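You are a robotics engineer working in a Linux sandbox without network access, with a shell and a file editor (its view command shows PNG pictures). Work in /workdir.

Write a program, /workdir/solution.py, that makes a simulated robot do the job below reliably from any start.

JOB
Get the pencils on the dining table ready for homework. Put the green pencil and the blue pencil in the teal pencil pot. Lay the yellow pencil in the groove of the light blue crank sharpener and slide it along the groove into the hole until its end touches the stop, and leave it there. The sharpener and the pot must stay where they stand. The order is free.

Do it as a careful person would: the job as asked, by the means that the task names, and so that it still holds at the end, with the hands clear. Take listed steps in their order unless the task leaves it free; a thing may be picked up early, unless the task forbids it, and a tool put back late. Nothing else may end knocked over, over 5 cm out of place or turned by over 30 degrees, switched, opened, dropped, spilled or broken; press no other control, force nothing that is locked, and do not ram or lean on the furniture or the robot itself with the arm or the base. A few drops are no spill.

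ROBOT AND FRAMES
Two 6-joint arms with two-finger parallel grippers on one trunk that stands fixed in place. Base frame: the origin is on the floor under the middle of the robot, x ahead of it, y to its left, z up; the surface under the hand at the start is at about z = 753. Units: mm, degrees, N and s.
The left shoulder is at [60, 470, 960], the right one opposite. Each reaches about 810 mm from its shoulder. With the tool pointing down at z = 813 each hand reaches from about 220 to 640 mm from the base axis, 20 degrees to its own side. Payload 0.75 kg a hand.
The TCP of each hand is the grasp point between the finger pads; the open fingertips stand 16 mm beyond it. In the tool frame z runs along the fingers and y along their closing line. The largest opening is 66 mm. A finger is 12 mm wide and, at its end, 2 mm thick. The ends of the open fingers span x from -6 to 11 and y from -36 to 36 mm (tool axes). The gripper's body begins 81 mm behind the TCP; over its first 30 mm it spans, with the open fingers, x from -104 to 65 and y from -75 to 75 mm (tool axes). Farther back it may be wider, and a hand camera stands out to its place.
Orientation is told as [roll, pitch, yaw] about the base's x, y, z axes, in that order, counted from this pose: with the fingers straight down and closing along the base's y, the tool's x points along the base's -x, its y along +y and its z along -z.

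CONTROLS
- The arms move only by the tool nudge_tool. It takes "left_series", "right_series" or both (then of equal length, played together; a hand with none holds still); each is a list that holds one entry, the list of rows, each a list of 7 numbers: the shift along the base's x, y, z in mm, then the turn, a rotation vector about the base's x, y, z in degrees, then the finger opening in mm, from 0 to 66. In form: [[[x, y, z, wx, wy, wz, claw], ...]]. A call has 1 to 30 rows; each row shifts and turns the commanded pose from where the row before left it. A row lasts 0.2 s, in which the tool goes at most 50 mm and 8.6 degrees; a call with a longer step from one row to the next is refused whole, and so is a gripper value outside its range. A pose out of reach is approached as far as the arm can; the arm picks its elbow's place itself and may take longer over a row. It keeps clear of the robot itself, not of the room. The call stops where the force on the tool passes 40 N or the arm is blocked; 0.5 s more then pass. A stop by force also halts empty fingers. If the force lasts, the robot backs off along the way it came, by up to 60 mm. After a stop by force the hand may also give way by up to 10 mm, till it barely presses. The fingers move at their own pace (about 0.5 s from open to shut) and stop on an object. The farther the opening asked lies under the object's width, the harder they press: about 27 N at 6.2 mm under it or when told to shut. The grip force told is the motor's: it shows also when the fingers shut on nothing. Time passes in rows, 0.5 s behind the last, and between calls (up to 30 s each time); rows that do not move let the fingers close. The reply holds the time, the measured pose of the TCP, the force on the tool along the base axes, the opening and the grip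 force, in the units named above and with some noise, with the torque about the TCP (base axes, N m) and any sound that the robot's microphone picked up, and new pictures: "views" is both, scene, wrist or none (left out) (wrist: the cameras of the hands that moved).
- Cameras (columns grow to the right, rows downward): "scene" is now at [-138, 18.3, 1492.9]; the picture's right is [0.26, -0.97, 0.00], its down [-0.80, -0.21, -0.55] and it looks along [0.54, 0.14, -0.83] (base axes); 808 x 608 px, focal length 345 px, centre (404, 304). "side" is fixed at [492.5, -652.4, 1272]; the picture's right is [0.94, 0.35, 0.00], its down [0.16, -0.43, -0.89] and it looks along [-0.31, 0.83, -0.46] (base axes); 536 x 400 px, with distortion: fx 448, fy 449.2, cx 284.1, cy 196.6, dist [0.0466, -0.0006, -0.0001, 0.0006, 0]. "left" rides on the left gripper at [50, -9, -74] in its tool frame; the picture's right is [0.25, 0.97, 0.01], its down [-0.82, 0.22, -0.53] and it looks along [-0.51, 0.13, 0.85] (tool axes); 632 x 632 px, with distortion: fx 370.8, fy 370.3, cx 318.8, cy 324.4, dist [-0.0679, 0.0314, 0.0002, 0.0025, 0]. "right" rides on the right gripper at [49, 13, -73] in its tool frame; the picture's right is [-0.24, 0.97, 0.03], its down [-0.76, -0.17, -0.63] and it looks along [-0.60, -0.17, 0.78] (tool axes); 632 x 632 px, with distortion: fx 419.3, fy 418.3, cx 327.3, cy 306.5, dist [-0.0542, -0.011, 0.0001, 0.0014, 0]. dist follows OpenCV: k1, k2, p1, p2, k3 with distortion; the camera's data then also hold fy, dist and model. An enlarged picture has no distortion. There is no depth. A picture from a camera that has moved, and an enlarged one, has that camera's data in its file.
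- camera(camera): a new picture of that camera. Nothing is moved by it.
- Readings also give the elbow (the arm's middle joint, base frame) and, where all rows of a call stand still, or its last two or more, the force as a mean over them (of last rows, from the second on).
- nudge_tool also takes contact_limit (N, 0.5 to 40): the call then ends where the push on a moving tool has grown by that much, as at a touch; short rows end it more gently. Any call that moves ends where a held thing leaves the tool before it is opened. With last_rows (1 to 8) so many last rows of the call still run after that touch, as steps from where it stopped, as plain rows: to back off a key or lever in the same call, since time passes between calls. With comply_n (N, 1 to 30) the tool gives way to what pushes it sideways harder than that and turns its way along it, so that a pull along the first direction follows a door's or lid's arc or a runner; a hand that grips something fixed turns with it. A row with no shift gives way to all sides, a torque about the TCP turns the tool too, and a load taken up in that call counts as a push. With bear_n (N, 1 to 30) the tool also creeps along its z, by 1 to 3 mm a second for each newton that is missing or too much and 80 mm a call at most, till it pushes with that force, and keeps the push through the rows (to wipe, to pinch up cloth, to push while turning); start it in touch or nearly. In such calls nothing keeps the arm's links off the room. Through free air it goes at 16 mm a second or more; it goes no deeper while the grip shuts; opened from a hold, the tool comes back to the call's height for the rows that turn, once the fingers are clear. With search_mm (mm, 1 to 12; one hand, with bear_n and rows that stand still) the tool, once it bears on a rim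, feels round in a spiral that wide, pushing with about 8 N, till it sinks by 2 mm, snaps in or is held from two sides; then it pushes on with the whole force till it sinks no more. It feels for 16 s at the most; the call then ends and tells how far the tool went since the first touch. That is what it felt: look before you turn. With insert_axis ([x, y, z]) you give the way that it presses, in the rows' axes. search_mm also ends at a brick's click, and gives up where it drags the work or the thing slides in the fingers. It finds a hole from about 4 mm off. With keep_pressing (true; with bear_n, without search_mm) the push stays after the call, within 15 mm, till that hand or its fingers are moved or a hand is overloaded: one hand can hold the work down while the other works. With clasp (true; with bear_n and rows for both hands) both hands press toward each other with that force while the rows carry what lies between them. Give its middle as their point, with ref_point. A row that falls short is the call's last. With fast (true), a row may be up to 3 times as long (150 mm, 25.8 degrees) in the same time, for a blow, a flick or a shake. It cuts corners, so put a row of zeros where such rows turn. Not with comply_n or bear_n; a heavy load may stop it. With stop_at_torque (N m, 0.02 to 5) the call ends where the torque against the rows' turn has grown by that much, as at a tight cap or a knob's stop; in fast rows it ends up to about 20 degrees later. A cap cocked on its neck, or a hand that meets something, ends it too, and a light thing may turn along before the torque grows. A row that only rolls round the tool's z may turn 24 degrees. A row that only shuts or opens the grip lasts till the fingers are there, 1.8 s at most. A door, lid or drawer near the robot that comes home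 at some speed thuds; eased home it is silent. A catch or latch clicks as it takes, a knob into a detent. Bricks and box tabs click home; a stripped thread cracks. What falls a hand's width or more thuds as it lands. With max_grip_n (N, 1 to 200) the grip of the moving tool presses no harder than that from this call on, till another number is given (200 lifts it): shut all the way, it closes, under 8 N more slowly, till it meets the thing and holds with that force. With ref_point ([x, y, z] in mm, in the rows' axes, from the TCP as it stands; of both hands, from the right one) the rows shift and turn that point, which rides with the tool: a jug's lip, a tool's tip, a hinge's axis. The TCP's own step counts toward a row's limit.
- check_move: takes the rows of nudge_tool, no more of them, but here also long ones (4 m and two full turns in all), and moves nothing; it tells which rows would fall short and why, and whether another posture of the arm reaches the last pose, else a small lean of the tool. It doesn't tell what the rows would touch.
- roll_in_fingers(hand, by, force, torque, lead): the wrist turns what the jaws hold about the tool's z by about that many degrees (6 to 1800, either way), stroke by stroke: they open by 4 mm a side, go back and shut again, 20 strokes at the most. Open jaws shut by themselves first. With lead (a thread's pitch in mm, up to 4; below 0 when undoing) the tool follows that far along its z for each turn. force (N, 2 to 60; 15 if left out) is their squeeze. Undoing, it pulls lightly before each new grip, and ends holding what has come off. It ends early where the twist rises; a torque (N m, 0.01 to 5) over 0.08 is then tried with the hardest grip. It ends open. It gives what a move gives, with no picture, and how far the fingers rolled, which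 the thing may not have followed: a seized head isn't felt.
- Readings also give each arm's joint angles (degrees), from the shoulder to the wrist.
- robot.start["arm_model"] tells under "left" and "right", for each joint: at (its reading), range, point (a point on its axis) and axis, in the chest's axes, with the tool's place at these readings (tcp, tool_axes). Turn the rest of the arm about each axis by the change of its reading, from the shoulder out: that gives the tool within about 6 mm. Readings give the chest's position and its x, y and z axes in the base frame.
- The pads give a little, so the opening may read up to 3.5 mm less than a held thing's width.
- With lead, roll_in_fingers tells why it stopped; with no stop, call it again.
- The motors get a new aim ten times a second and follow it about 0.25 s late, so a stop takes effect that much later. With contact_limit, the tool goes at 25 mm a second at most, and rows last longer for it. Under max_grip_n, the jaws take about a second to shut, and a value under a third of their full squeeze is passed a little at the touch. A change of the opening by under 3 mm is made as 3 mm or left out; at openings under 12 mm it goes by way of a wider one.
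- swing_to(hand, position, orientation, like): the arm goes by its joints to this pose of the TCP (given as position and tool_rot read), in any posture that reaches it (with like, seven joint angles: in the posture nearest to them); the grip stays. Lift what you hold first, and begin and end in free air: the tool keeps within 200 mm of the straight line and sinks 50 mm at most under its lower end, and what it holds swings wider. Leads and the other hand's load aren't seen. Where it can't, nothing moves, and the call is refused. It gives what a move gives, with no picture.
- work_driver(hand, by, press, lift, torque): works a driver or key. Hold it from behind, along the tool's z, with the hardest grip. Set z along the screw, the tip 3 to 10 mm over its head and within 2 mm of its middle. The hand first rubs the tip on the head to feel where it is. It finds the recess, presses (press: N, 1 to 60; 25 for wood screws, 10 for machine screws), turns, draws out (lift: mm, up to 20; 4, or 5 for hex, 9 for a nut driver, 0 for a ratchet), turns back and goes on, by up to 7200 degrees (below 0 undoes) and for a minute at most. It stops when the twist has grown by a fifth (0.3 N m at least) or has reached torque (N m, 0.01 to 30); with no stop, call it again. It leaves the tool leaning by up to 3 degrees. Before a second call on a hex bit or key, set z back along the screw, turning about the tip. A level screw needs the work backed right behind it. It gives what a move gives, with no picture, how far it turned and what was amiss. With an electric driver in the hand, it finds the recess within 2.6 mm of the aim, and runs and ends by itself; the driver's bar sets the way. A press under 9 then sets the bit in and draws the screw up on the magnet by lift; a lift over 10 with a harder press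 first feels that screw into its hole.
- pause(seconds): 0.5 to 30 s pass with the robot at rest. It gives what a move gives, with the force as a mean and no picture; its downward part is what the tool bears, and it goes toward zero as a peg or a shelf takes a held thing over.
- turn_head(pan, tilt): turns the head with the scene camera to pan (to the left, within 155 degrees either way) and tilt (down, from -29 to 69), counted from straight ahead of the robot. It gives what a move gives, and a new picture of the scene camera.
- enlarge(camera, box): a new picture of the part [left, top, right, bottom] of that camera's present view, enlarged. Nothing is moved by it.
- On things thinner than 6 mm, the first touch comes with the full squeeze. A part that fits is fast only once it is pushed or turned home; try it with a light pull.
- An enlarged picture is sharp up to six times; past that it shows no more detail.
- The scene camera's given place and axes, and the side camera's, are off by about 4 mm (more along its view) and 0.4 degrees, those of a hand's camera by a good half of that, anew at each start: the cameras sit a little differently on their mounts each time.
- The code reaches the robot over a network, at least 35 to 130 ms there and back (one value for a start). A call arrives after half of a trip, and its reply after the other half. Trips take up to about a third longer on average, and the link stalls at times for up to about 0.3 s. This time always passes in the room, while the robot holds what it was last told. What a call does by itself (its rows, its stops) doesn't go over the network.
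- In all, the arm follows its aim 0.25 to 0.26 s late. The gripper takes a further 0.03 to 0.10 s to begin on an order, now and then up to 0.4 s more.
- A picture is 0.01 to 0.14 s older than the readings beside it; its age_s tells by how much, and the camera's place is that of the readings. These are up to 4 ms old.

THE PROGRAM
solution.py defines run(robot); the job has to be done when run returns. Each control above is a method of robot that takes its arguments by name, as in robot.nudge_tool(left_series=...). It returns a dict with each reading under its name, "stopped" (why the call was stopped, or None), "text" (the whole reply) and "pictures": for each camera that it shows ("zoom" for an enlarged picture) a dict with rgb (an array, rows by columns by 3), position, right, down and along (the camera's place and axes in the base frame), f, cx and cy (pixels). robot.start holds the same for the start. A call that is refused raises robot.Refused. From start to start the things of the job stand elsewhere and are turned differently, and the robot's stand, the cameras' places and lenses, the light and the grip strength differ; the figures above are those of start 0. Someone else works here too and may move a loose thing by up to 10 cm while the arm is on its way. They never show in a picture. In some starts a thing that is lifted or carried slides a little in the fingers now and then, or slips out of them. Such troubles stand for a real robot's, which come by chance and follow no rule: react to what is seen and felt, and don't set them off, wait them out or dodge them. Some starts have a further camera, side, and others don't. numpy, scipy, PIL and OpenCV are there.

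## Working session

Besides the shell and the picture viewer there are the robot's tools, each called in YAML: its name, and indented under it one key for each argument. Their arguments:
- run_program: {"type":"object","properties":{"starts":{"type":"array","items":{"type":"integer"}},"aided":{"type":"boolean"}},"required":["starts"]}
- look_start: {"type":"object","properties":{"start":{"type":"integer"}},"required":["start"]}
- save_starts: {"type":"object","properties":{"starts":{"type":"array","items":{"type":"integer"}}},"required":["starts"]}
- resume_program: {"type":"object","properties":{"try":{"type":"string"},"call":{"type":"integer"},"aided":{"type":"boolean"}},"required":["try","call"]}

Start 0 reads:
time: 0.0
left_position: [327.0, 136.9, 1033.9]
left_tool_rot: [0.5, 0.4, 0.0]
left_force: [0.7, 0.6, -0.4]
left_moment: [0.03, -0.04, 0.03]
left_width: 66.1
left_grip_force: 0.0
left_joint angles: [51.3, 13.8, 0.0, 76.9, 0.0, 90.0, 51.2]
left_elbow: [140.9, 369.1, 1237.0]
right_position: [341.6, -92.7, 1032.7]
right_tool_rot: [-0.7, 0.4, 0.1]
right_force: [-0.2, 0.3, 0.1]
right_moment: [-0.02, 0.05, 0.02]
right_width: 66.1
right_grip_force: 0.0
right_joint angles: [53.3, 23.5, 0.0, 62.5, 0.0, 94.8, 53.1]
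right_elbow: [164.0, -330.0, 1211.0]
chest position: [-0.0, -0.0, 959.8]
chest axes: [[1.0, 0.0004, 0.0], [-0.0004, 1.0, 0.0], [0.0, 0.0, 1.0]]
head pan, tilt: [14.9, 56.3]
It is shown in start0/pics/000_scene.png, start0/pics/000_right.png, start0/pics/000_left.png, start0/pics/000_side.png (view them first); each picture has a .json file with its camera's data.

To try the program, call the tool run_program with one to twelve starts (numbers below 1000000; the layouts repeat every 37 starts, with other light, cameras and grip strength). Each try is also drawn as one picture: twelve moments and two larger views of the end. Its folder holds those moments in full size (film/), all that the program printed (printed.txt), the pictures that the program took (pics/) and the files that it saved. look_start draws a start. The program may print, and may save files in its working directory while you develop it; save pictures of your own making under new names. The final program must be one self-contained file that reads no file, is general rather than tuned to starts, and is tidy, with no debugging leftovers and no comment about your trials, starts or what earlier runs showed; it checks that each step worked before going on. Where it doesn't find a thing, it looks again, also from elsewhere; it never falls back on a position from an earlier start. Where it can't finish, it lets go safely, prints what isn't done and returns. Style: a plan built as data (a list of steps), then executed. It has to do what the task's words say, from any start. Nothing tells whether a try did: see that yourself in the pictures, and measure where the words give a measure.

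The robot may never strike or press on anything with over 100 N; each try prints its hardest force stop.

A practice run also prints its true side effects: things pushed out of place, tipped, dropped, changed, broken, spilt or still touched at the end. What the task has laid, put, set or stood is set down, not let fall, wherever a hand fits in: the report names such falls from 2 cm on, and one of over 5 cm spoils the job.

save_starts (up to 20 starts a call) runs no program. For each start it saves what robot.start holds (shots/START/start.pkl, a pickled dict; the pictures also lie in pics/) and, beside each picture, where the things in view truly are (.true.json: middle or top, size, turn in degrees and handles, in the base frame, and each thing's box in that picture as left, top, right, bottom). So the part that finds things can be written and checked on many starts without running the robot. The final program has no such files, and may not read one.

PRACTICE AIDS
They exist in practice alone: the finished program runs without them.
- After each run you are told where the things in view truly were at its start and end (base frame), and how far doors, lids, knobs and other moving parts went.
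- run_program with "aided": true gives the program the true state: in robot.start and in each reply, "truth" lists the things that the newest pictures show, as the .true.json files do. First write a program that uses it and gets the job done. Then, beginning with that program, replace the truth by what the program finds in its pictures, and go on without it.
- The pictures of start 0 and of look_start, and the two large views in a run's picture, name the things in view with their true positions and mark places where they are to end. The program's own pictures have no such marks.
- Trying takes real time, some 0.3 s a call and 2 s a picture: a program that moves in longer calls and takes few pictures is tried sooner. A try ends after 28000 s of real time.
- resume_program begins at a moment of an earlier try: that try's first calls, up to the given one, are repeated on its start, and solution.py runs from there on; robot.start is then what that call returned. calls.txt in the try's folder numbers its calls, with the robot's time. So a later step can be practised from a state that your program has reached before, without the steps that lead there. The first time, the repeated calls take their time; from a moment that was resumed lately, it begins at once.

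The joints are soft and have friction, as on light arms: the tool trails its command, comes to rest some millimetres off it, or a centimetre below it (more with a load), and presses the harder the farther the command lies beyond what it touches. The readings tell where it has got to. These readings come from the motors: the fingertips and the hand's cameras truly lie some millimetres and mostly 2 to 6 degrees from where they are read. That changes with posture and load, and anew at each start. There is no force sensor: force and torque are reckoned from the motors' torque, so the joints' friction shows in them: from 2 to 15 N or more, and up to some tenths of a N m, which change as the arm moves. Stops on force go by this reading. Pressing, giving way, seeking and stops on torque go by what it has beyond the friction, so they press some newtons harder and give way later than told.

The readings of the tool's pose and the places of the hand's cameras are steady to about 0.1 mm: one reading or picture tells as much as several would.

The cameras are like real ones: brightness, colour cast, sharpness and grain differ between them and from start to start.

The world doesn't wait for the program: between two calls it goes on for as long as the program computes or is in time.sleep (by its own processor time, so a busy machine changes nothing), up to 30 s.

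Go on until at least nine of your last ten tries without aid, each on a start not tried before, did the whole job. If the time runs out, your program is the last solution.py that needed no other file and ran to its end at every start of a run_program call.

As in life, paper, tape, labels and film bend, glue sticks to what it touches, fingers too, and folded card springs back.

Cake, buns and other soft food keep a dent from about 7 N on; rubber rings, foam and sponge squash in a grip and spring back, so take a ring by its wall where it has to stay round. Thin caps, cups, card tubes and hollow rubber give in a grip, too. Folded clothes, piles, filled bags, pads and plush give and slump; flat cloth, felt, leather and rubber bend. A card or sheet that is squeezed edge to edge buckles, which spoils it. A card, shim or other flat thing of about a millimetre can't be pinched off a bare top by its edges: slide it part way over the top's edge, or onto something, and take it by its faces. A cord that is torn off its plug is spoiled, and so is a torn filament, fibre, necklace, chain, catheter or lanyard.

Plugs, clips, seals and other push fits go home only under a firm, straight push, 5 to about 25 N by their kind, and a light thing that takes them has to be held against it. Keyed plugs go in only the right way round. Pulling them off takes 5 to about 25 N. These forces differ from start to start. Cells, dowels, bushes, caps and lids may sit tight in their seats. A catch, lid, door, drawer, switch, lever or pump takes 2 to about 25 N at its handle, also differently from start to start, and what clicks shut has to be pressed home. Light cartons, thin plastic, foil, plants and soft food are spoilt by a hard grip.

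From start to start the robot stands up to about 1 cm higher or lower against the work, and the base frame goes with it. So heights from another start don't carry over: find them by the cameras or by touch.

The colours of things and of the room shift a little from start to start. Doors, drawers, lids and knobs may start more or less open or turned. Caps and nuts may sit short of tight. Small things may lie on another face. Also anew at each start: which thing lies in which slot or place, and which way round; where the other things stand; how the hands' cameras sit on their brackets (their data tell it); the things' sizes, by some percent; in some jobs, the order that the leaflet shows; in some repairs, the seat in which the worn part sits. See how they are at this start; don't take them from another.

```bash
cd /workdir; ls -laR . | head -50; cat start0/pics/*.json; nproc; python3 -c "import cv2, scipy, numpy; print(cv2.__version__, scipy.__version__, numpy.__version__)"
```

```text
.:
total 16
drwxr-xr-x  4 agent agent 4096 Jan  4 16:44 .
drwxr-xr-x 22 root  root  4096 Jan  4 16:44 ..
drwxr-xr-x  2 agent agent 4096 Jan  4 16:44 pics
drwxr-xr-x  3 agent agent 4096 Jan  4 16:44 start0

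./pics:
total 8
drwxr-xr-x 2 agent agent 4096 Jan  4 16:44 .
drwxr-xr-x 4 agent agent 4096 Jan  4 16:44 ..

./start0:
total 12
drwxr-xr-x 3 agent agent 4096 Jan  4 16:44 .
drwxr-xr-x 4 agent agent 4096 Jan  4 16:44 ..
drwxr-xr-x 2 agent agent 4096 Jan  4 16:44 pics

./start0/pics:
total 2124
drwxr-xr-x 2 agent agent   4096 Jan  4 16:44 .
drwxr-xr-x 3 agent agent   4096 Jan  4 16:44 ..
-rw-r--r-- 1 agent agent    274 Jan  1  1970 000_left.json
-rw-r--r-- 1 agent agent 592678 Jan  1  1970 000_left.png
-rw-r--r-- 1 agent agent    273 Jan  1  1970 000_right.json
-rw-r--r-- 1 agent agent 511856 Jan  1  1970 000_right.png
-rw-r--r-- 1 agent agent    195 Jan  1  1970 000_scene.json
-rw-r--r-- 1 agent agent 754021 Jan  1  1970 000_scene.png
-rw-r--r-- 1 agent agent    275 Jan  1  1970 000_side.json
-rw-r--r-- 1 agent agent 285718 Jan  1  1970 000_side.png
{"position": [276.8, 127.8, 1107.9], "right": [-0.2517, 0.9678, 0.0004], "down": [0.8241, 0.2142, 0.5244], "along": [0.5075, 0.1323, -0.8514], "f": 370.8, "cx": 318.8, "cy": 324.4, "fy": 370.3, "dist": [-0.0679, 0.0314, 0.0002, 0.0025, 0], "model": "radial", "age_s": 0.047}{"position": [293.0, -78.7, 1105.2], "right": [0.24, 0.9698, -0.0431], "down": [0.7655, -0.1617, 0.6227], "along": [0.597, -0.1824, -0.7812], "f": 419.3, "cx": 327.3, "cy": 306.5, "fy": 418.3, "dist": [-0.0542, -0.011, 0.0001, 0.0014, 0], "model": "radial", "age_s": 0.038}{"position": [-138.0, 18.3, 1492.9], "right": [0.257, -0.9664, 0.0], "down": [-0.8044, -0.2139, -0.5543], "along": [0.5356, 0.1424, -0.8324], "f": 345.4, "cx": 404.0, "cy": 304.0, "age_s": 0.039}{"position": [492.5, -652.4, 1272.0], "right": [0.9354, 0.3537, 0.0], "down": [0.1641, -0.4339, -0.8859], "along": [-0.3134, 0.8286, -0.4639], "f": 448.0, "cx": 284.1, "cy": 196.6, "fy": 449.2, "dist":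 [0.0466, -0.0006, -0.0001, 0.0006, 0], "model": "radial", "age_s": 0.017}2
4.12.0 1.16.1 2.3.5
```

View /workdir/start0/pics/000_scene.png

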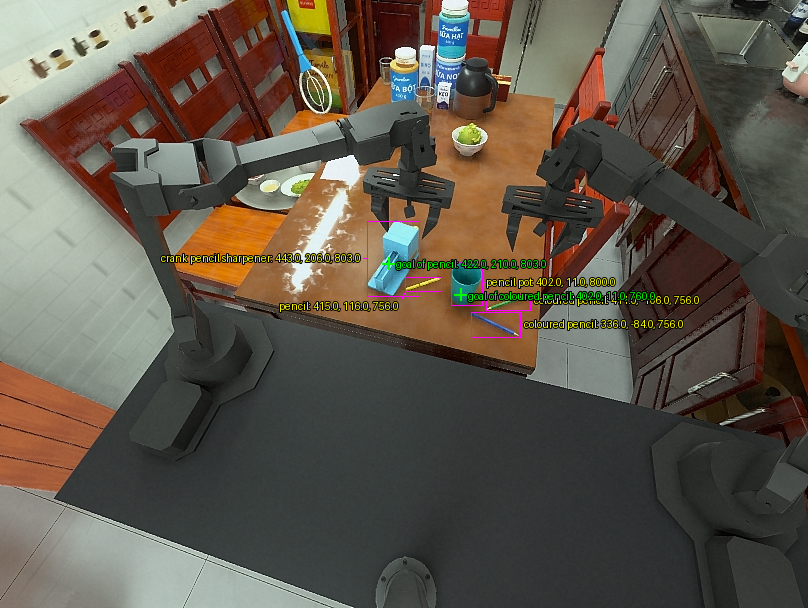

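View /workdir/start0/pics/000_right.png

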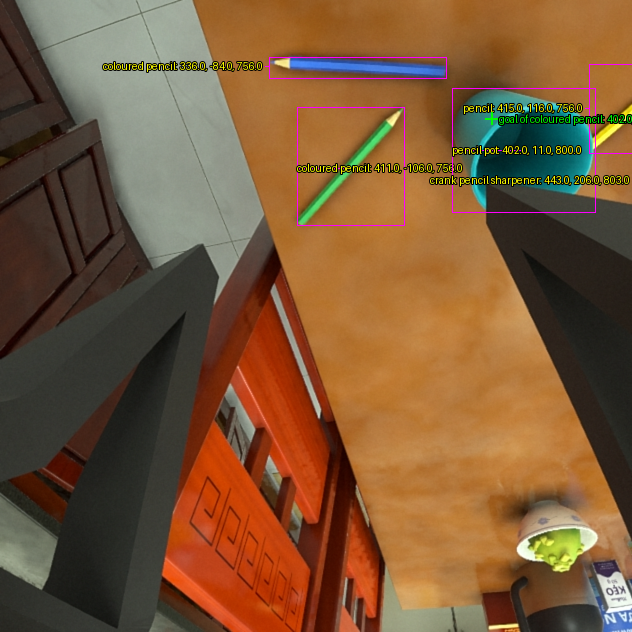

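View /workdir/start0/pics/000_left.png

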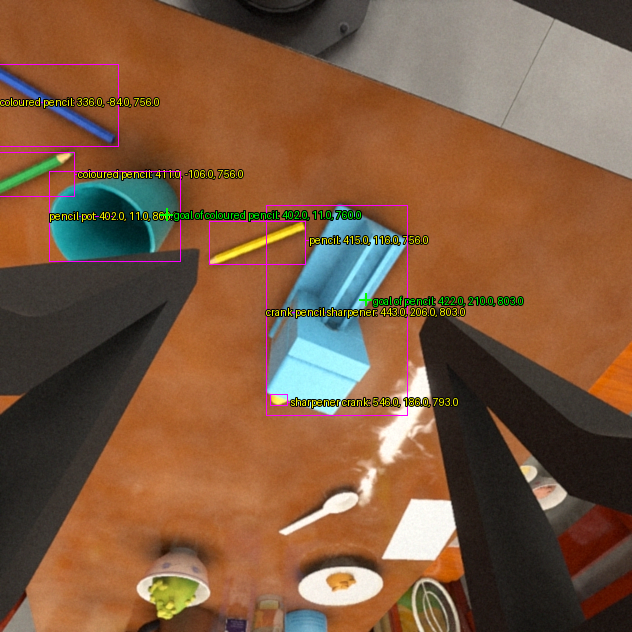

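View /workdir/start0/pics/000_side.png

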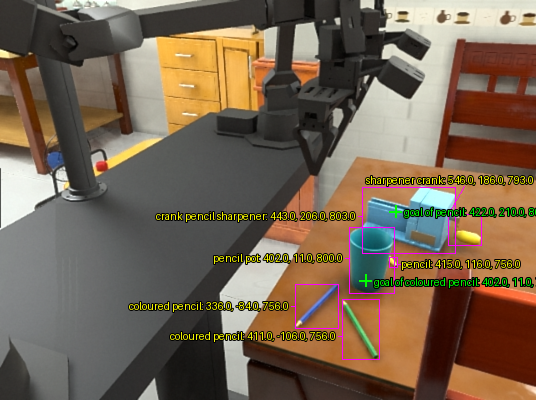

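save_starts:
  starts: [0,1,2,3,4,5,6,7,8,9,10,11,12,13,14,15,16,17,18,19]

```text
shots/0: start.pkl, pics/000_scene.true.json, pics/000_right.true.json, pics/000_left.true.json, pics/000_side.true.json
shots/1: start.pkl, pics/000_scene.true.json, pics/000_right.true.json, pics/000_left.true.json, pics/000_side.true.json
shots/2: start.pkl, pics/000_scene.true.json, pics/000_right.true.json, pics/000_left.true.json, pics/000_side.true.json
shots/3: start.pkl, pics/000_scene.true.json, pics/000_right.true.json, pics/000_left.true.json, pics/000_side.true.json
shots/4: start.pkl, pics/000_scene.true.json, pics/000_right.true.json, pics/000_left.true.json, pics/000_side.true.json
shots/5: start.pkl, pics/000_scene.true.json, pics/000_right.true.json, pics/000_left.true.json, pics/000_side.true.json
shots/6: start.pkl, pics/000_scene.true.json, pics/000_right.true.json, pics/000_left.true.json, pics/000_side.true.json
shots/7: start.pkl, pics/000_scene.true.json, pics/000_right.true.json, pics/000_left.true.json, pics/000_side.true.json
shots/8: start.pkl, pics/000_scene.true.json, pics/000_right.true.json, pics/000_left.true.json, pics/000_side.true.json
shots/9: start.pkl, pics/000_scene.true.json, pics/000_right.true.json, pics/000_left.true.json, pics/000_side.true.json
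shots/10: start.pkl, pics/000_scene.true.json, pics/000_right.true.json, pics/000_left.true.json, pics/000_side.true.json
shots/11: start.pkl, pics/000_scene.true.json, pics/000_right.true.json, pics/000_left.true.json, pics/000_side.true.json
shots/12: start.pkl, pics/000_scene.true.json, pics/000_right.true.json, pics/000_left.true.json, pics/000_side.true.json
shots/13: start.pkl, pics/000_scene.true.json, pics/000_right.true.json, pics/000_left.true.json, pics/000_side.true.json
shots/14: start.pkl, pics/000_scene.true.json, pics/000_right.true.json, pics/000_left.true.json, pics/000_side.true.json
shots/15: start.pkl, pics/000_scene.true.json, pics/000_right.true.json, pics/000_left.true.json, pics/000_side.true.json
shots/16: start.pkl, pics/000_scene.true.json, pics/000_right.true.json, pics/000_left.true.json, pics/000_side.true.json
shots/17: start.pkl, pics/000_scene.true.json, pics/000_right.true.json, pics/000_left.true.json, pics/000_side.true.json
shots/18: start.pkl, pics/000_scene.true.json, pics/000_right.true.json, pics/000_left.true.json, pics/000_side.true.json
shots/19: start.pkl, pics/000_scene.true.json, pics/000_right.true.json, pics/000_left.true.json, pics/000_side.true.json
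```

```bash
cd /workdir; ls shots/0 shots/0/pics; cat shots/0/pics/000_scene.true.json; echo; python3 -c "
import pickle,pprint
d=pickle.load(open('shots/0/start.pkl','rb'))
for k,v in d.items():
    if k=='pictures':
        for c,p in v.items():
            print(c,{a:(b if a!='rgb' else b.shape) for a,b in p.items()})
    else: print(k,':',v)
"
```

```text
shots/0:
pics
start.pkl

shots/0/pics:
000_left.json
000_left.png
000_left.true.json
000_right.json
000_right.png
000_right.true.json
000_scene.json
000_scene.png
000_scene.true.json
000_side.json
000_side.png
000_side.true.json
{"time_s": 0.0, "things": [{"name": "coloured pencil", "centre": [411.0, -106.0, 756.0], "size": [130.0, 7.0, 7.0], "yaw": 126.0, "tilt": 0, "foot_top_z": [753.0, 760.0], "box": [486, 294, 530, 310]}, {"name": "pencil pot", "centre": [402.0, 11.0, 800.0], "size": [74.0, 74.0, 95.0], "yaw": -25.0, "tilt": 0, "foot_top_z": [753.0, 848.0], "box": [451, 262, 482, 305]}, {"name": "coloured pencil", "centre": [336.0, -84.0, 756.0], "size": [130.0, 7.0, 7.0], "yaw": -106.0, "tilt": 0, "foot_top_z": [753.0, 760.0], "box": [471, 312, 520, 337]}, {"name": "pencil", "centre": [415.0, 116.0, 756.0], "size": [104.0, 7.0, 7.0], "yaw": -53.0, "tilt": 0, "foot_top_z": [753.0, 760.0], "box": [405, 277, 441, 291]}, {"name": "sharpener bore", "top": [422.0, 210.0, 803.0], "size": [14.0, 112.0], "yaw": -101.0}, {"name": "crank pencil sharpener", "centre": [443.0, 206.0, 803.0], "size": [80.0, 165.0, 100.0], "yaw": -101.0, "tilt": 0, "foot_top_z": [753.0, 853.0], "box": [367, 221, 419, 296]}, {"name": "sharpener crank", "centre": [546.0, 186.0, 793.0], "handles": [[567.0, 182.0, 783.0]], "moves": "turns", "axis": [-0.98, 0.19, 0.0], "pivot": [524.0, 191.0, 818.0], "now": -0.0, "shut_open": [0.0, 360.0]}]}
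stopped : None
text : time: 0.0
left_position: [327.0, 136.9, 1033.9]
left_tool_rot: [0.5, 0.4, 0.0]
left_force: [0.7, 0.6, -0.4]
left_moment: [0.03, -0.04, 0.03]
left_width: 66.1
left_grip_force: 0.0
left_joint angles: [51.3, 13.8, 0.0, 76.9, 0.0, 90.0, 51.2]
left_elbow: [140.9, 369.1, 1237.0]
right_position: [341.6, -92.7, 1032.7]
right_tool_rot: [-0.7, 0.4, 0.1]
right_force: [-0.2, 0.3, 0.1]
right_moment: [-0.02, 0.05, 0.02]
right_width: 66.1
right_grip_force: 0.0
right_joint angles: [53.3, 23.5, 0.0, 62.5, 0.0, 94.8, 53.1]
right_elbow: [164.0, -330.0, 1211.0]
chest position: [-0.0, -0.0, 959.8]
chest axes: [[1.0, 0.0004, 0.0], [-0.0004, 1.0, 0.0], [0.0, 0.0, 1.0]]
head pan, tilt: [14.9, 56.3]
time : 0.0
left_position : [327.0, 136.9, 1033.9]
left_tool_rot : [0.5, 0.4, 0.0]
left_force : [0.7, 0.6, -0.4]
left_moment : [0.03, -0.04, 0.03]
left_width : 66.1
left_grip_force : 0.0
left_joint angles : [51.3, 13.8, 0.0, 76.9, 0.0, 90.0, 51.2]
left_elbow : [140.9, 369.1, 1237.0]
right_position : [341.6, -92.7, 1032.7]
right_tool_rot : [-0.7, 0.4, 0.1]
right_force : [-0.2, 0.3, 0.1]
right_moment : [-0.02, 0.05, 0.02]
right_width : 66.1
right_grip_force : 0.0
right_joint angles : [53.3, 23.5, 0.0, 62.5, 0.0, 94.8, 53.1]
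right_elbow : [164.0, -330.0, 1211.0]
chest position : [-0.0, -0.0, 959.8]
chest axes : [[1.0, 0.0004, 0.0], [-0.0004, 1.0, 0.0], [0.0, 0.0, 1.0]]
head pan, tilt : [14.9, 56.3]
scene {'position': array([-138. ,   18.3, 1492.9]), 'right': array([ 0.257 , -0.9664,  0.    ]), 'down': array([-0.8044, -0.2139, -0.5543]), 'along': array([ 0.5356,  0.1424, -0.8324]), 'f': 345.4, 'cx': 404.0, 'cy': 304.0, 'age_s': 0.039, 'rgb': (608, 808, 3)}
right {'position': array([ 293. ,  -78.7, 1105.2]), 'right': array([ 0.24  ,  0.9698, -0.0431]), 'down': array([ 0.7655, -0.1617,  0.6227]), 'along': array([ 0.597 , -0.1824, -0.7812]), 'f': 419.3, 'cx': 327.3, 'cy': 306.5, 'fy': 418.3, 'dist': array([-0.0542, -0.011 ,  0.0001,  0.0014,  0.    ]), 'model': 'radial', 'age_s': 0.038, 'rgb': (632, 632, 3)}
left {'position': array([ 276.8,  127.8, 1107.9]), 'right': array([-2.517e-01,  9.678e-01,  4.000e-04]), 'down': array([0.8241, 0.2142, 0.5244]), 'along': array([ 0.5075,  0.1323, -0.8514]), 'f': 370.8, 'cx': 318.8, 'cy': 324.4, 'fy': 370.3, 'dist': array([-0.0679,  0.0314,  0.0002,  0.0025,  0.    ]), 'model': 'radial', 'age_s': 0.047, 'rgb': (632, 632, 3)}
side {'position': array([ 492.5, -652.4, 1272. ]), 'right': array([0.9354, 0.3537, 0.    ]), 'down': array([ 0.1641, -0.4339, -0.8859]), 'along': array([-0.3134,  0.8286, -0.4639]), 'f': 448.0, 'cx': 284.1, 'cy': 196.6, 'fy': 449.2, 'dist': array([ 0.0466, -0.0006, -0.0001,  0.0006,  0.    ]), 'model': 'radial', 'age_s': 0.017, 'rgb': (400, 536, 3)}
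arm_model : {'left': {'at': [51.31, 13.79, 0.0, 76.91, 0.01, 90.01, 51.22], 'range': [[-175.0, 175.0], [-104.0, 70.0], [0.0, 0.0], [2.0, 178.0], [-175.0, 175.0], [-105.0, 126.0], [-175.0, 175.0]], 'point': [[60.0, 470.0, -48.0], [60.0, 470.0, 0.0], [60.0, 470.0, 0.0], [140.8, 369.1, 277.2], [265.9, 213.0, 274.7], [328.4, 134.9, 273.5], [327.5, 135.9, 168.8]], 'axis': [[0.0, 0.0, -1.0], [0.7805, 0.6251, 0.0], [0.0, 0.0, 0.0], [0.7805, 0.6251, 0.0], [-0.6251, 0.7805, 0.0122], [0.7805, 0.6251, -0.0002], [0.0079, -0.0095, 0.9999]], 'slides': [False, False, False, False, False, False, False], 'tcp': [326.9, 136.8, 73.8], 'tool_axes': [[-1.0, 0.0008, 0.0071], [0.0009, 1.0, 0.0095], [-0.0071, 0.0095, -0.9999]]}, 'right': {'at': [53.25, 23.51, 0.0, 62.45, 0.0, 94.85, 53.08], 'range': [[-175.0, 175.0], [-104.0, 70.0], [0.0, 0.0], [2.0, 178.0], [-175.0, 175.0], [-105.0, 126.0], [-175.0, 175.0]], 'point': [[60.0, -470.0, -48.1], [60.0, -470.0, 0.0], [60.0, -470.0, 0.0], [164.3, -330.3, 251.3], [283.6, -170.5, 265.4], [343.3, -90.6, 272.4], [342.4, -91.7, 167.7]], 'axis': [[0.0, 0.0, 1.0], [-0.8013, 0.5983, 0.0], [0.0, 0.0, 0.0], [-0.8013, 0.5983, 0.0], [0.5968, 0.7993, 0.0703], [-0.8013, 0.5983, 0.0], [-0.0085, -0.0114, -0.9999]], 'slides': [False, False, False, False, False, False, False], 'tcp': [341.7, -92.8, 72.7], 'tool_axes': [[-1.0, -0.0022, 0.0077], [-0.0022, 0.9999, -0.0114], [-0.0077, -0.0114, -0.9999]]}}
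```

```bash
cd /workdir; cat > summ.py <<'E'
import json,pickle,sys,glob
for s in sorted(int(x.split('/')[1]) for x in glob.glob('shots/*')):
    d=pickle.load(open(f'shots/{s}/start.pkl','rb'))
    th={}
    for c in d['pictures']:
        for t in json.load(open(f'shots/{s}/pics/000_{c}.true.json'))['things']:
            th[(t['name'],tuple(t.get('centre',t.get('top'))))]=t
    print('==',s,list(d['pictures']),d['left_position'],d['right_position'],d['head pan, tilt'],d['pictures']['scene']['position'],d['pictures']['scene']['f'],d['pictures']['scene']['rgb'].shape,d['pictures']['left']['rgb'].shape, d['chest position'])
    for k,t in sorted(th.items()):
        print('   ',k[0],k[1],t.get('size'),t.get('yaw'),t.get('foot_top_z'),t.get('now',''))
E
python3 summ.py
```

```text
== 0 ['scene', 'right', 'left', 'side'] [327.0, 136.9, 1033.9] [341.6, -92.7, 1032.7] [14.9, 56.3] [-138.    18.3 1492.9] 345.4 (608, 808, 3) (632, 632, 3) [-0.0, -0.0, 959.8]
    coloured pencil (336.0, -84.0, 756.0) [130.0, 7.0, 7.0] -106.0 [753.0, 760.0] 
    coloured pencil (411.0, -106.0, 756.0) [130.0, 7.0, 7.0] 126.0 [753.0, 760.0] 
    crank pencil sharpener (443.0, 206.0, 803.0) [80.0, 165.0, 100.0] -101.0 [753.0, 853.0] 
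    pencil (415.0, 116.0, 756.0) [104.0, 7.0, 7.0] -53.0 [753.0, 760.0] 
    pencil pot (402.0, 11.0, 800.0) [74.0, 74.0, 95.0] -25.0 [753.0, 848.0] 
    sharpener bore (422.0, 210.0, 803.0) [14.0, 112.0] -101.0 None 
    sharpener crank (546.0, 186.0, 793.0) None None None -0.0
== 1 ['scene', 'right', 'left', 'side'] [339.1, 102.0, 1021.1] [360.1, -212.4, 1021.1] [-18.8, 52.2] [-135.4  -24.3 1498.2] 364.8 (608, 808, 3) (632, 632, 3) [-0.2, 0.1, 960.1]
    coloured pencil (383.0, -141.0, 744.0) [130.0, 7.0, 7.0] -67.0 [740.0, 748.0] 
    coloured pencil (430.0, -181.0, 744.0) [130.0, 7.0, 7.0] -90.0 [740.0, 748.0] 
    crank pencil sharpener (487.0, 133.0, 790.0) [80.0, 165.0, 100.0] -101.0 [740.0, 840.0] 
    pencil (469.0, -16.0, 744.0) [104.0, 7.0, 7.0] 168.0 [740.0, 748.0] 
    pencil pot (499.0, -79.0, 788.0) [74.0, 74.0, 95.0] -85.0 [740.0, 836.0] 
    sharpener bore (466.0, 137.0, 790.0) [14.0, 112.0] -101.0 None 
    sharpener crank (591.0, 114.0, 781.0) None None None -0.0
== 2 ['scene', 'right', 'left', 'side'] [365.8, 203.3, 1031.1] [340.2, -98.9, 1030.3] [11.4, 60.0] [-141.    13.4 1488.5] 411.7 (608, 808, 3) (632, 632, 3) [0.0, 0.2, 960.1]
    coloured pencil (289.0, -10.0, 754.0) [130.0, 7.0, 7.0] 82.0 [750.0, 757.0] 
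    coloured pencil (387.0, -180.0, 754.0) [130.0, 7.0, 7.0] -174.0 [750.0, 757.0] 
    crank pencil sharpener (459.0, 150.0, 800.0) [80.0, 165.0, 100.0] -73.0 [750.0, 850.0] 
    pencil (302.0, 125.0, 754.0) [104.0, 7.0, 7.0] -8.0 [750.0, 757.0] 
    pencil pot (433.0, -21.0, 798.0) [74.0, 74.0, 95.0] 35.0 [750.0, 845.0] 
    sharpener bore (439.0, 143.0, 800.0) [14.0, 112.0] -73.0 None 
    sharpener crank (560.0, 181.0, 790.0) None None None -0.0
== 3 ['scene', 'right', 'left', 'side'] [387.8, 289.0, 1035.6] [342.0, -91.9, 1034.6] [-6.3, 50.3] [-130.    -8.6 1500.7] 325.4 (608, 808, 3) (632, 632, 3) [-0.1, -0.0, 960.1]
    coloured pencil (332.0, -21.0, 758.0) [130.0, 7.0, 7.0] -160.0 [754.0, 762.0] 
    coloured pencil (407.0, -142.0, 758.0) [130.0, 7.0, 7.0] -99.0 [754.0, 762.0] 
    crank pencil sharpener (426.0, 199.0, 804.0) [80.0, 165.0, 100.0] -89.0 [754.0, 854.0] 
    pencil (290.0, 195.0, 758.0) [104.0, 7.0, 7.0] -90.0 [754.0, 762.0] 
    pencil pot (357.0, 55.0, 802.0) [74.0, 74.0, 95.0] -144.0 [754.0, 849.0] 
    sharpener bore (404.0, 198.0, 804.0) [14.0, 112.0] -89.0 None 
    sharpener crank (531.0, 202.0, 795.0) None None None -0.0
== 4 ['scene', 'right', 'left', 'side'] [329.3, 131.7, 1057.6] [260.9, -127.5, 1090.8] [-15.6, 59.6] [-141.8  -18.2 1489. ] 364.8 (608, 808, 3) (632, 632, 3) [0.2, -0.0, 960.1]
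    coloured pencil (298.0, 37.0, 749.0) [130.0, 7.0, 7.0] 93.0 [746.0, 753.0] 
    coloured pencil (355.0, -188.0, 749.0) [130.0, 7.0, 7.0] -151.0 [746.0, 753.0] 
    crank pencil sharpener (434.0, 124.0, 796.0) [80.0, 165.0, 100.0] -87.0 [746.0, 846.0] 
    pencil (352.0, 6.0, 749.0) [104.0, 7.0, 7.0] 88.0 [746.0, 753.0] 
    pencil pot (434.0, -81.0, 793.0) [74.0, 74.0, 95.0] -105.0 [746.0, 841.0] 
    sharpener bore (413.0, 123.0, 796.0) [14.0, 112.0] -87.0 None 
    sharpener crank (540.0, 130.0, 786.0) None None None -0.0
== 5 ['scene', 'right', 'left', 'side'] [289.7, 27.8, 1067.0] [341.5, -241.6, 1036.7] [-11.9, 36.6] [-120.7  -18.2 1520.6] 301.9 (608, 808, 3) (632, 632, 3) [0.1, 0.1, 960.0]
    coloured pencil (339.0, -213.0, 758.0) [130.0, 7.0, 7.0] 90.0 [754.0, 762.0] 
    coloured pencil (442.0, -235.0, 758.0) [130.0, 7.0, 7.0] -104.0 [754.0, 762.0] 
    crank pencil sharpener (546.0, 36.0, 804.0) [80.0, 165.0, 100.0] -106.0 [754.0, 854.0] 
    pencil (400.0, 10.0, 758.0) [104.0, 7.0, 7.0] -115.0 [754.0, 762.0] 
    pencil pot (533.0, -146.0, 802.0) [74.0, 74.0, 95.0] -90.0 [754.0, 850.0] 
    sharpener bore (525.0, 42.0, 804.0) [14.0, 112.0] -106.0 None 
== 6 ['scene', 'right', 'left', 'side'] [327.4, 136.0, 1022.3] [332.9, -121.5, 1022.9] [-1.6, 50.1] [-129.3   -2.1 1501.1] 378.0 (608, 808, 3) (632, 632, 3) [0.0, -0.0, 960.0]
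    coloured pencil (356.0, 8.0, 745.0) [130.0, 7.0, 7.0] -27.0 [742.0, 749.0] 
    coloured pencil (435.0, -163.0, 745.0) [130.0, 7.0, 7.0] -120.0 [742.0, 749.0] 
    crank pencil sharpener (478.0, 185.0, 792.0) [80.0, 165.0, 100.0] -102.0 [742.0, 842.0] 
    pencil (425.0, 92.0, 745.0) [104.0, 7.0, 7.0] -2.0 [742.0, 749.0] 
    pencil pot (484.0, -38.0, 789.0) [74.0, 74.0, 95.0] 121.0 [742.0, 837.0] 
    sharpener bore (457.0, 190.0, 792.0) [14.0, 112.0] -102.0 None 
    sharpener crank (582.0, 164.0, 782.0) None None None -0.0
== 7 ['scene', 'right', 'left', 'side'] [271.3, 103.6, 1067.3] [373.2, -188.7, 1023.1] [-11.4, 51.3] [-132.   -15.1 1499.5] 406.9 (608, 808, 3) (632, 632, 3) [-0.1, -0.1, 960.0]
    coloured pencil (365.0, -102.0, 746.0) [130.0, 7.0, 7.0] 115.0 [742.0, 750.0] 
    coloured pencil (451.0, -170.0, 746.0) [130.0, 7.0, 7.0] 74.0 [742.0, 750.0] 
    crank pencil sharpener (506.0, 187.0, 792.0) [80.0, 165.0, 100.0] -93.0 [742.0, 842.0] 
    pencil (460.0, 64.0, 746.0) [104.0, 7.0, 7.0] 108.0 [742.0, 750.0] 
    pencil pot (542.0, -9.0, 790.0) [74.0, 74.0, 95.0] -88.0 [742.0, 838.0] 
    sharpener bore (485.0, 188.0, 792.0) [14.0, 112.0] -93.0 None 
    sharpener crank (612.0, 182.0, 783.0) None None None -0.0
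== 8 ['scene', 'right', 'left', 'side'] [330.1, 127.8, 1025.5] [300.9, -187.6, 1129.8] [3.8, 55.4] [-134.8    4.7 1494.1] 367.2 (608, 808, 3) (632, 632, 3) [-0.2, 0.0, 960.1]
    coloured pencil (297.0, 2.0, 748.0) [130.0, 7.0, 7.0] -93.0 [745.0, 752.0] 
    coloured pencil (345.0, -167.0, 748.0) [130.0, 7.0, 7.0] 50.0 [745.0, 752.0] 
    crank pencil sharpener (455.0, 120.0, 795.0) [80.0, 165.0, 100.0] -106.0 [745.0, 845.0] 
    pencil (399.0, -15.0, 748.0) [104.0, 7.0, 7.0] -125.0 [745.0, 752.0] 
    pencil pot (472.0, -85.0, 792.0) [74.0, 74.0, 95.0] -104.0 [745.0, 840.0] 
    sharpener bore (434.0, 126.0, 795.0) [14.0, 112.0] -106.0 None 
== 9 ['scene', 'right', 'left', 'side'] [386.4, 247.7, 1034.1] [273.3, -98.0, 1059.9] [21.6, 41.6] [-128.1   31.3 1513.1] 308.8 (608, 808, 3) (632, 632, 3) [0.1, 0.0, 959.9]
    coloured pencil (357.0, -93.0, 757.0) [130.0, 7.0, 7.0] -93.0 [754.0, 761.0] 
    coloured pencil (421.0, -52.0, 757.0) [130.0, 7.0, 7.0] -68.0 [754.0, 761.0] 
    crank pencil sharpener (496.0, 211.0, 804.0) [80.0, 165.0, 100.0] -101.0 [754.0, 854.0] 
    pencil (465.0, 90.0, 757.0) [104.0, 7.0, 7.0] 38.0 [754.0, 761.0] 
    pencil pot (506.0, -14.0, 801.0) [74.0, 74.0, 95.0] -170.0 [754.0, 849.0] 
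    sharpener bore (475.0, 215.0, 804.0) [14.0, 112.0] -101.0 None 
    sharpener crank (600.0, 191.0, 794.0) None None None -0.0
== 10 ['scene', 'right', 'left', 'side'] [333.6, 119.0, 1035.4] [321.8, -147.7, 1035.6] [0.5, 53.3] [-1.3250e+02  7.0000e-01  1.4967e+03] 348.0 (608, 808, 3) (632, 632, 3) [-0.0, -0.2, 960.0]
    coloured pencil (382.0, -16.0, 758.0) [130.0, 7.0, 7.0] 125.0 [754.0, 762.0] 
    coloured pencil (484.0, -212.0, 758.0) [130.0, 7.0, 7.0] 33.0 [754.0, 762.0] 
    crank pencil sharpener (519.0, 163.0, 804.0) [80.0, 165.0, 100.0] -104.0 [754.0, 854.0] 
    pencil (369.0, 105.0, 758.0) [104.0, 7.0, 7.0] 58.0 [754.0, 762.0] 
    pencil pot (499.0, -124.0, 802.0) [74.0, 74.0, 95.0] -150.0 [754.0, 850.0] 
    sharpener bore (499.0, 168.0, 804.0) [14.0, 112.0] -104.0 None 
    sharpener crank (622.0, 137.0, 795.0) None None None -0.0
== 11 ['scene', 'right', 'left', 'side'] [411.6, 301.8, 1031.8] [344.2, -82.6, 1030.5] [-10.9, 61.2] [-142.3  -12.5 1487.1] 381.5 (608, 808, 3) (632, 632, 3) [-0.0, 0.0, 959.9]
    coloured pencil (315.0, -51.0, 754.0) [130.0, 7.0, 7.0] 104.0 [750.0, 758.0] 
    coloured pencil (457.0, -33.0, 754.0) [130.0, 7.0, 7.0] 172.0 [750.0, 758.0] 
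    crank pencil sharpener (458.0, 221.0, 800.0) [80.0, 165.0, 100.0] -85.0 [750.0, 850.0] 
    pencil (403.0, 141.0, 754.0) [104.0, 7.0, 7.0] 175.0 [750.0, 758.0] 
    pencil pot (471.0, 82.0, 798.0) [74.0, 74.0, 95.0] 74.0 [750.0, 846.0] 
    sharpener bore (436.0, 219.0, 800.0) [14.0, 112.0] -85.0 None 
    sharpener crank (563.0, 231.0, 791.0) None None None -0.0
== 12 ['scene', 'right', 'left', 'side'] [342.7, 90.1, 1027.4] [371.2, -193.7, 1029.1] [-13.2, 53.2] [-134.3  -17.1 1496.9] 324.4 (608, 808, 3) (632, 632, 3) [-0.0, 0.0, 960.0]
    coloured pencil (279.0, 12.0, 752.0) [130.0, 7.0, 7.0] -35.0 [748.0, 755.0] 
    coloured pencil (332.0, -191.0, 752.0) [130.0, 7.0, 7.0] -64.0 [748.0, 755.0] 
    crank pencil sharpener (451.0, 107.0, 798.0) [80.0, 165.0, 100.0] -80.0 [748.0, 848.0] 
    pencil (390.0, -11.0, 752.0) [104.0, 7.0, 7.0] -11.0 [748.0, 755.0] 
    pencil pot (365.0, -71.0, 796.0) [74.0, 74.0, 95.0] 96.0 [748.0, 843.0] 
    sharpener bore (430.0, 103.0, 798.0) [14.0, 112.0] -80.0 None 
    sharpener crank (555.0, 125.0, 788.0) None None None -0.0
== 13 ['scene', 'right', 'left', 'side'] [369.5, 197.5, 1026.3] [326.4, -137.1, 1025.1] [11.3, 47.4] [-128.4   15.6 1504.7] 386.0 (608, 808, 3) (632, 632, 3) [-0.2, 0.0, 960.0]
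    coloured pencil (345.0, -52.0, 748.0) [130.0, 7.0, 7.0] -177.0 [744.0, 752.0] 
    coloured pencil (443.0, -116.0, 748.0) [130.0, 7.0, 7.0] -36.0 [744.0, 752.0] 
    crank pencil sharpener (473.0, 209.0, 794.0) [80.0, 165.0, 100.0] -89.0 [744.0, 844.0] 
    pencil (452.0, 114.0, 748.0) [104.0, 7.0, 7.0] -32.0 [744.0, 752.0] 
    pencil pot (474.0, -13.0, 792.0) [74.0, 74.0, 95.0] -119.0 [744.0, 840.0] 
    sharpener bore (452.0, 209.0, 794.0) [14.0, 112.0] -89.0 None 
    sharpener crank (579.0, 210.0, 785.0) None None None -0.0
== 14 ['scene', 'right', 'left', 'side'] [260.5, 129.3, 1092.0] [311.9, -168.4, 1098.8] [-1.9, 52.8] [-132.    -2.5 1497.4] 334.2 (608, 808, 3) (632, 632, 3) [-0.0, -0.1, 960.1]
    coloured pencil (349.0, -8.0, 751.0) [130.0, 7.0, 7.0] 5.0 [747.0, 755.0] 
    coloured pencil (432.0, -37.0, 751.0) [130.0, 7.0, 7.0] -3.0 [747.0, 755.0] 
    crank pencil sharpener (476.0, 135.0, 797.0) [80.0, 165.0, 100.0] -97.0 [747.0, 847.0] 
    pencil (370.0, 65.0, 751.0) [104.0, 7.0, 7.0] 7.0 [747.0, 755.0] 
    pencil pot (486.0, -158.0, 795.0) [74.0, 74.0, 95.0] -15.0 [747.0, 842.0] 
    sharpener bore (454.0, 138.0, 797.0) [14.0, 112.0] -97.0 None 
    sharpener crank (580.0, 122.0, 788.0) None None None -0.0
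== 15 ['scene', 'right', 'left', 'side'] [357.0, 326.9, 1071.8] [289.4, -21.1, 1036.6] [10.8, 50.9] [-128.8   14.8 1496.6] 309.8 (608, 808, 3) (632, 632, 3) [0.1, 0.0, 960.3]
    coloured pencil (262.0, 46.0, 761.0) [130.0, 7.0, 7.0] 92.0 [757.0, 765.0] 
    coloured pencil (397.0, -79.0, 761.0) [130.0, 7.0, 7.0] -118.0 [757.0, 765.0] 
    crank pencil sharpener (444.0, 242.0, 807.0) [80.0, 165.0, 100.0] -77.0 [757.0, 857.0] 
    pencil (286.0, 186.0, 761.0) [104.0, 7.0, 7.0] 93.0 [757.0, 765.0] 
    pencil pot (464.0, 62.0, 805.0) [74.0, 74.0, 95.0] -91.0 [757.0, 853.0] 
    sharpener bore (423.0, 237.0, 807.0) [14.0, 112.0] -77.0 None 
    sharpener crank (547.0, 265.0, 798.0) None None None -0.0
== 16 ['scene', 'right', 'left', 'side'] [348.8, 63.5, 1021.8] [298.6, -191.3, 1112.4] [9.1, 62.2] [-143.2   10.2 1485.9] 406.6 (608, 808, 3) (632, 632, 3) [-0.0, 0.2, 960.0]
    coloured pencil (303.0, -195.0, 746.0) [130.0, 7.0, 7.0] 64.0 [742.0, 750.0] 
    coloured pencil (396.0, -159.0, 746.0) [130.0, 7.0, 7.0] 40.0 [742.0, 750.0] 
    crank pencil sharpener (464.0, 103.0, 792.0) [80.0, 165.0, 100.0] -89.0 [742.0, 842.0] 
    pencil (297.0, 9.0, 746.0) [104.0, 7.0, 7.0] 90.0 [742.0, 750.0] 
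    pencil pot (420.0, -26.0, 790.0) [74.0, 74.0, 95.0] -151.0 [742.0, 837.0] 
    sharpener bore (442.0, 103.0, 792.0) [14.0, 112.0] -89.0 None 
    sharpener crank (569.0, 104.0, 783.0) None None None -0.0
== 17 ['scene', 'right', 'left', 'side'] [305.8, 179.2, 1100.8] [335.8, -112.9, 1026.9] [0.2, 56.5] [-1.3580e+02  2.0000e-01  1.4927e+03] 363.4 (608, 808, 3) (632, 632, 3) [-0.1, 0.1, 960.0]
    coloured pencil (292.0, -38.0, 750.0) [130.0, 7.0, 7.0] 107.0 [747.0, 754.0] 
    coloured pencil (379.0, -63.0, 750.0) [130.0, 7.0, 7.0] -63.0 [747.0, 754.0] 
    crank pencil sharpener (414.0, 196.0, 797.0) [80.0, 165.0, 100.0] -71.0 [747.0, 847.0] 
    pencil (396.0, 48.0, 750.0) [104.0, 7.0, 7.0] 25.0 [747.0, 754.0] 
    pencil pot (449.0, -56.0, 794.0) [74.0, 74.0, 95.0] 97.0 [747.0, 842.0] 
    sharpener bore (394.0, 189.0, 797.0) [14.0, 112.0] -71.0 None 
    sharpener crank (515.0, 229.0, 787.0) None None None -0.0
== 18 ['scene', 'right', 'left', 'side'] [285.9, 209.2, 1115.0] [340.2, -97.1, 1020.2] [-5.7, 48.8] [-128.5   -7.8 1502.8] 398.4 (608, 808, 3) (632, 632, 3) [0.2, -0.1, 960.0]
    coloured pencil (319.0, 83.0, 745.0) [130.0, 7.0, 7.0] 73.0 [741.0, 748.0] 
    coloured pencil (346.0, -85.0, 745.0) [130.0, 7.0, 7.0] 97.0 [741.0, 748.0] 
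    crank pencil sharpener (411.0, 261.0, 791.0) [80.0, 165.0, 100.0] -98.0 [741.0, 841.0] 
    pencil (420.0, 133.0, 745.0) [104.0, 7.0, 7.0] 93.0 [741.0, 748.0] 
    pencil pot (444.0, -39.0, 789.0) [74.0, 74.0, 95.0] -170.0 [741.0, 836.0] 
    sharpener bore (389.0, 264.0, 791.0) [14.0, 112.0] -98.0 None 
    sharpener crank (515.0, 247.0, 782.0) None None None -0.0
== 19 ['scene', 'right', 'left', 'side'] [332.3, 123.0, 1038.4] [327.8, -134.3, 1038.3] [6.8, 47.5] [-127.6    9.5 1504.6] 368.2 (608, 808, 3) (632, 632, 3) [-0.0, -0.0, 959.9]
    coloured pencil (299.0, -46.0, 761.0) [130.0, 7.0, 7.0] -91.0 [757.0, 765.0] 
    coloured pencil (388.0, 9.0, 761.0) [130.0, 7.0, 7.0] -102.0 [757.0, 765.0] 
    crank pencil sharpener (479.0, 141.0, 807.0) [80.0, 165.0, 100.0] -96.0 [757.0, 857.0] 
    pencil (442.0, 34.0, 761.0) [104.0, 7.0, 7.0] -82.0 [757.0, 765.0] 
    pencil pot (444.0, -135.0, 805.0) [74.0, 74.0, 95.0] 97.0 [757.0, 853.0] 
    sharpener bore (457.0, 143.0, 807.0) [14.0, 112.0] -96.0 None 
    sharpener crank (584.0, 130.0, 798.0) None None None -0.0
```

```bash
cd /workdir; mkdir -p my; python3 -c "
import cv2,numpy as np
ims=[cv2.resize(cv2.imread(f'shots/{s}/pics/000_scene.png'),(606,456),interpolation=cv2.INTER_AREA) for s in range(1,10)]
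cv2.imwrite('my/m.png',np.vstack([np.hstack(ims[i*3:i*3+3]) for i in range(3)]))
"
```

```text
(no output)
```

View /workdir/my/m.png

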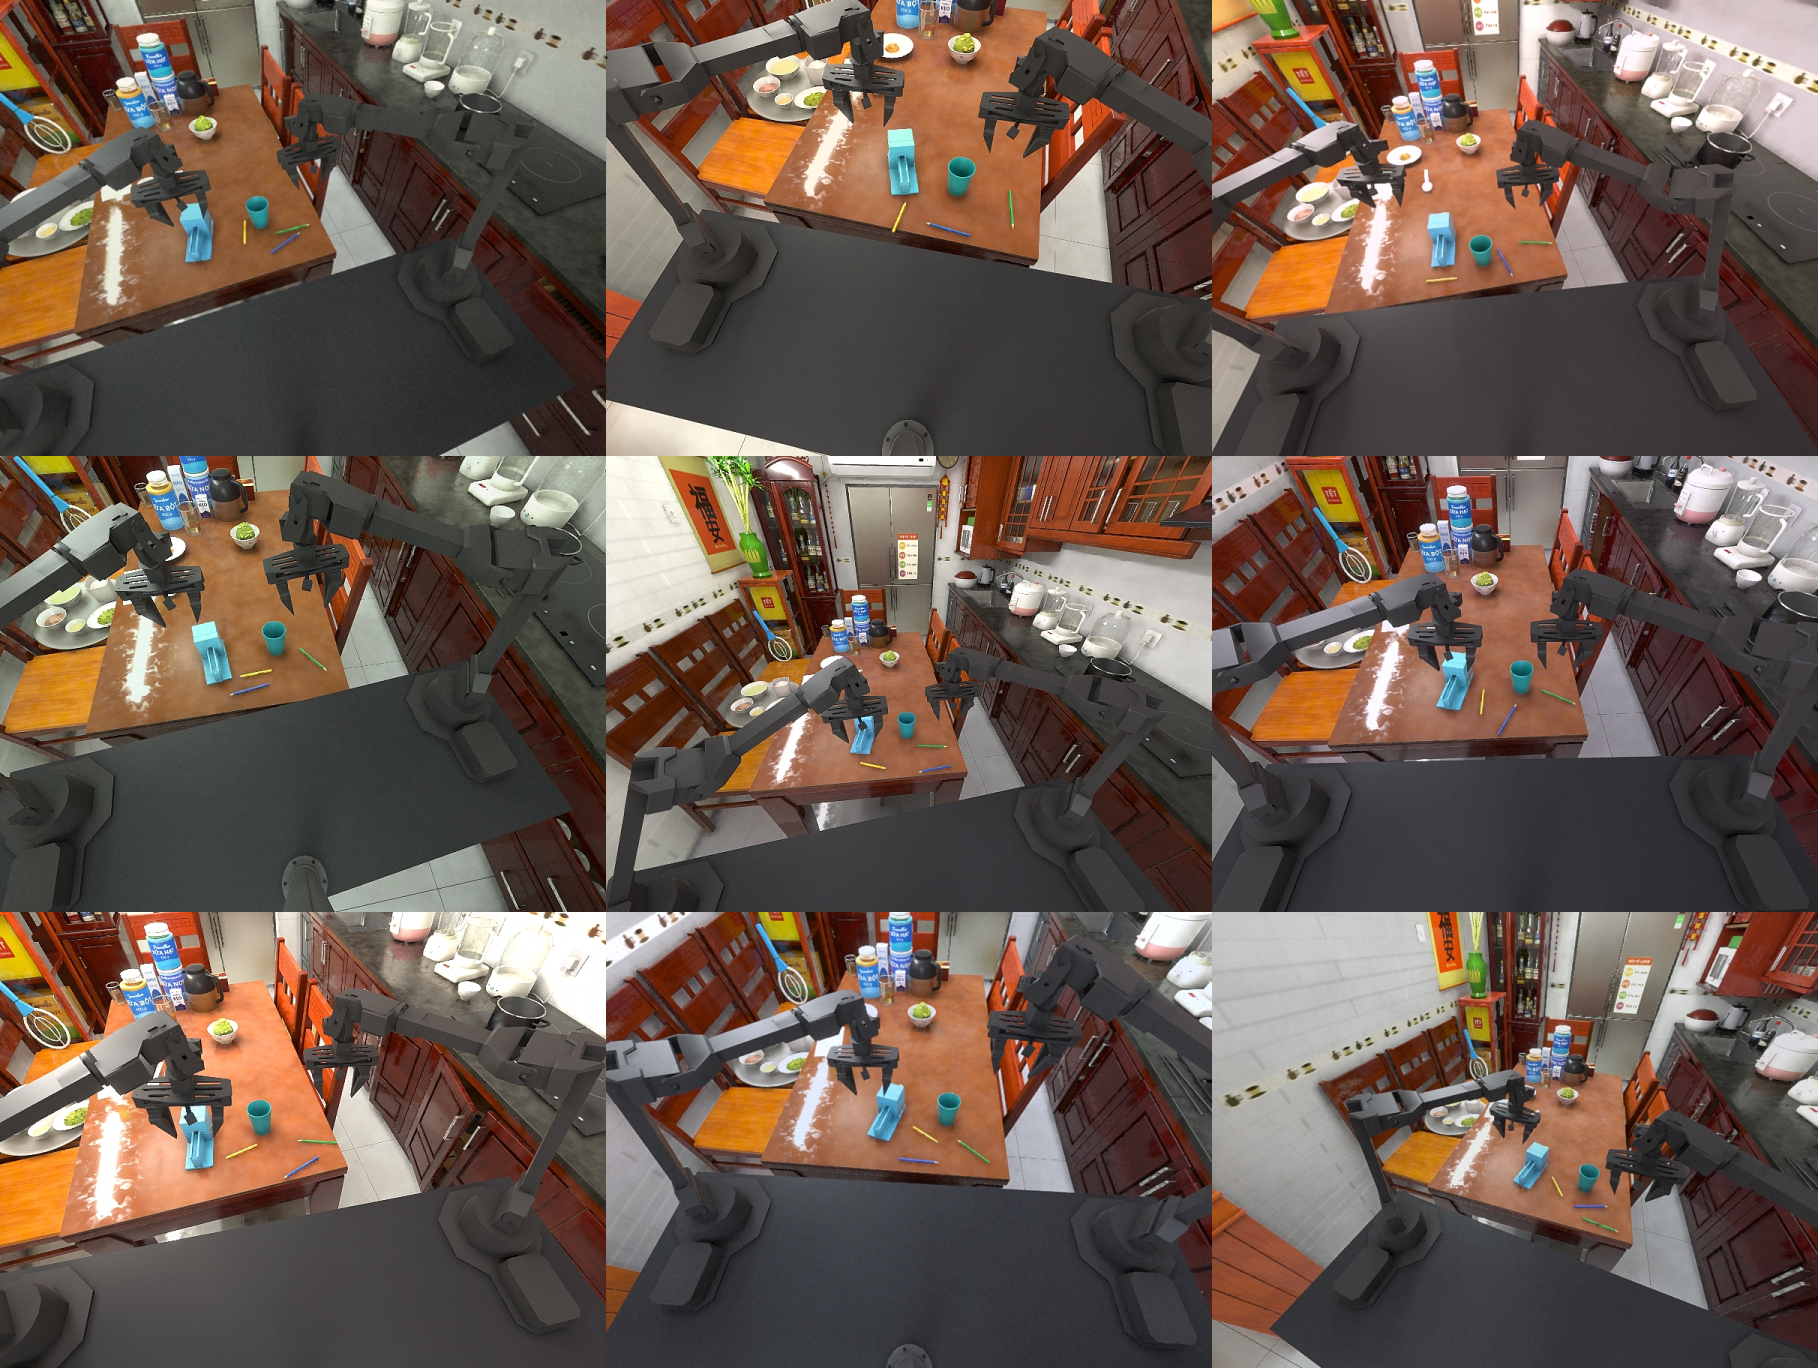

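```bash
cd /workdir; cat > solution.py <<'E'
import numpy as np, cv2, pickle
def proj(c,P):
    d=np.asarray(P,float)-c['position']
    z=d@c['along']; return np.array([c['cx']+c['f']*(d@c['right'])/z, c['cy']+c['f']*(d@c['down'])/z])
def run(robot):
    s=robot.start
    print(s['truth'])
    print([m for m in dir(robot) if not m.startswith('_')])
    T=s['truth']
    T=T['things'] if isinstance(T,dict) else T
    for name,cams in (('crank pencil sharpener',(('scene',50),('side',70),('left',120))),('pencil',(('scene',30),('left',60))),('pencil pot',(('scene',60),('side',50)))):
        t=[t for t in T if t['name']==name][0]
        for c,r in cams:
            u,v=proj(s['pictures'][c],t['centre'])
            z=robot.enlarge(camera=c,box=[int(u-r),int(v-r),int(u+r),int(v+r)])
            print(z['text'])
            print({a:(b if a!='rgb' else b.shape) for a,b in z['pictures']['zoom'].items()})
E
```

```text
(no output)
```

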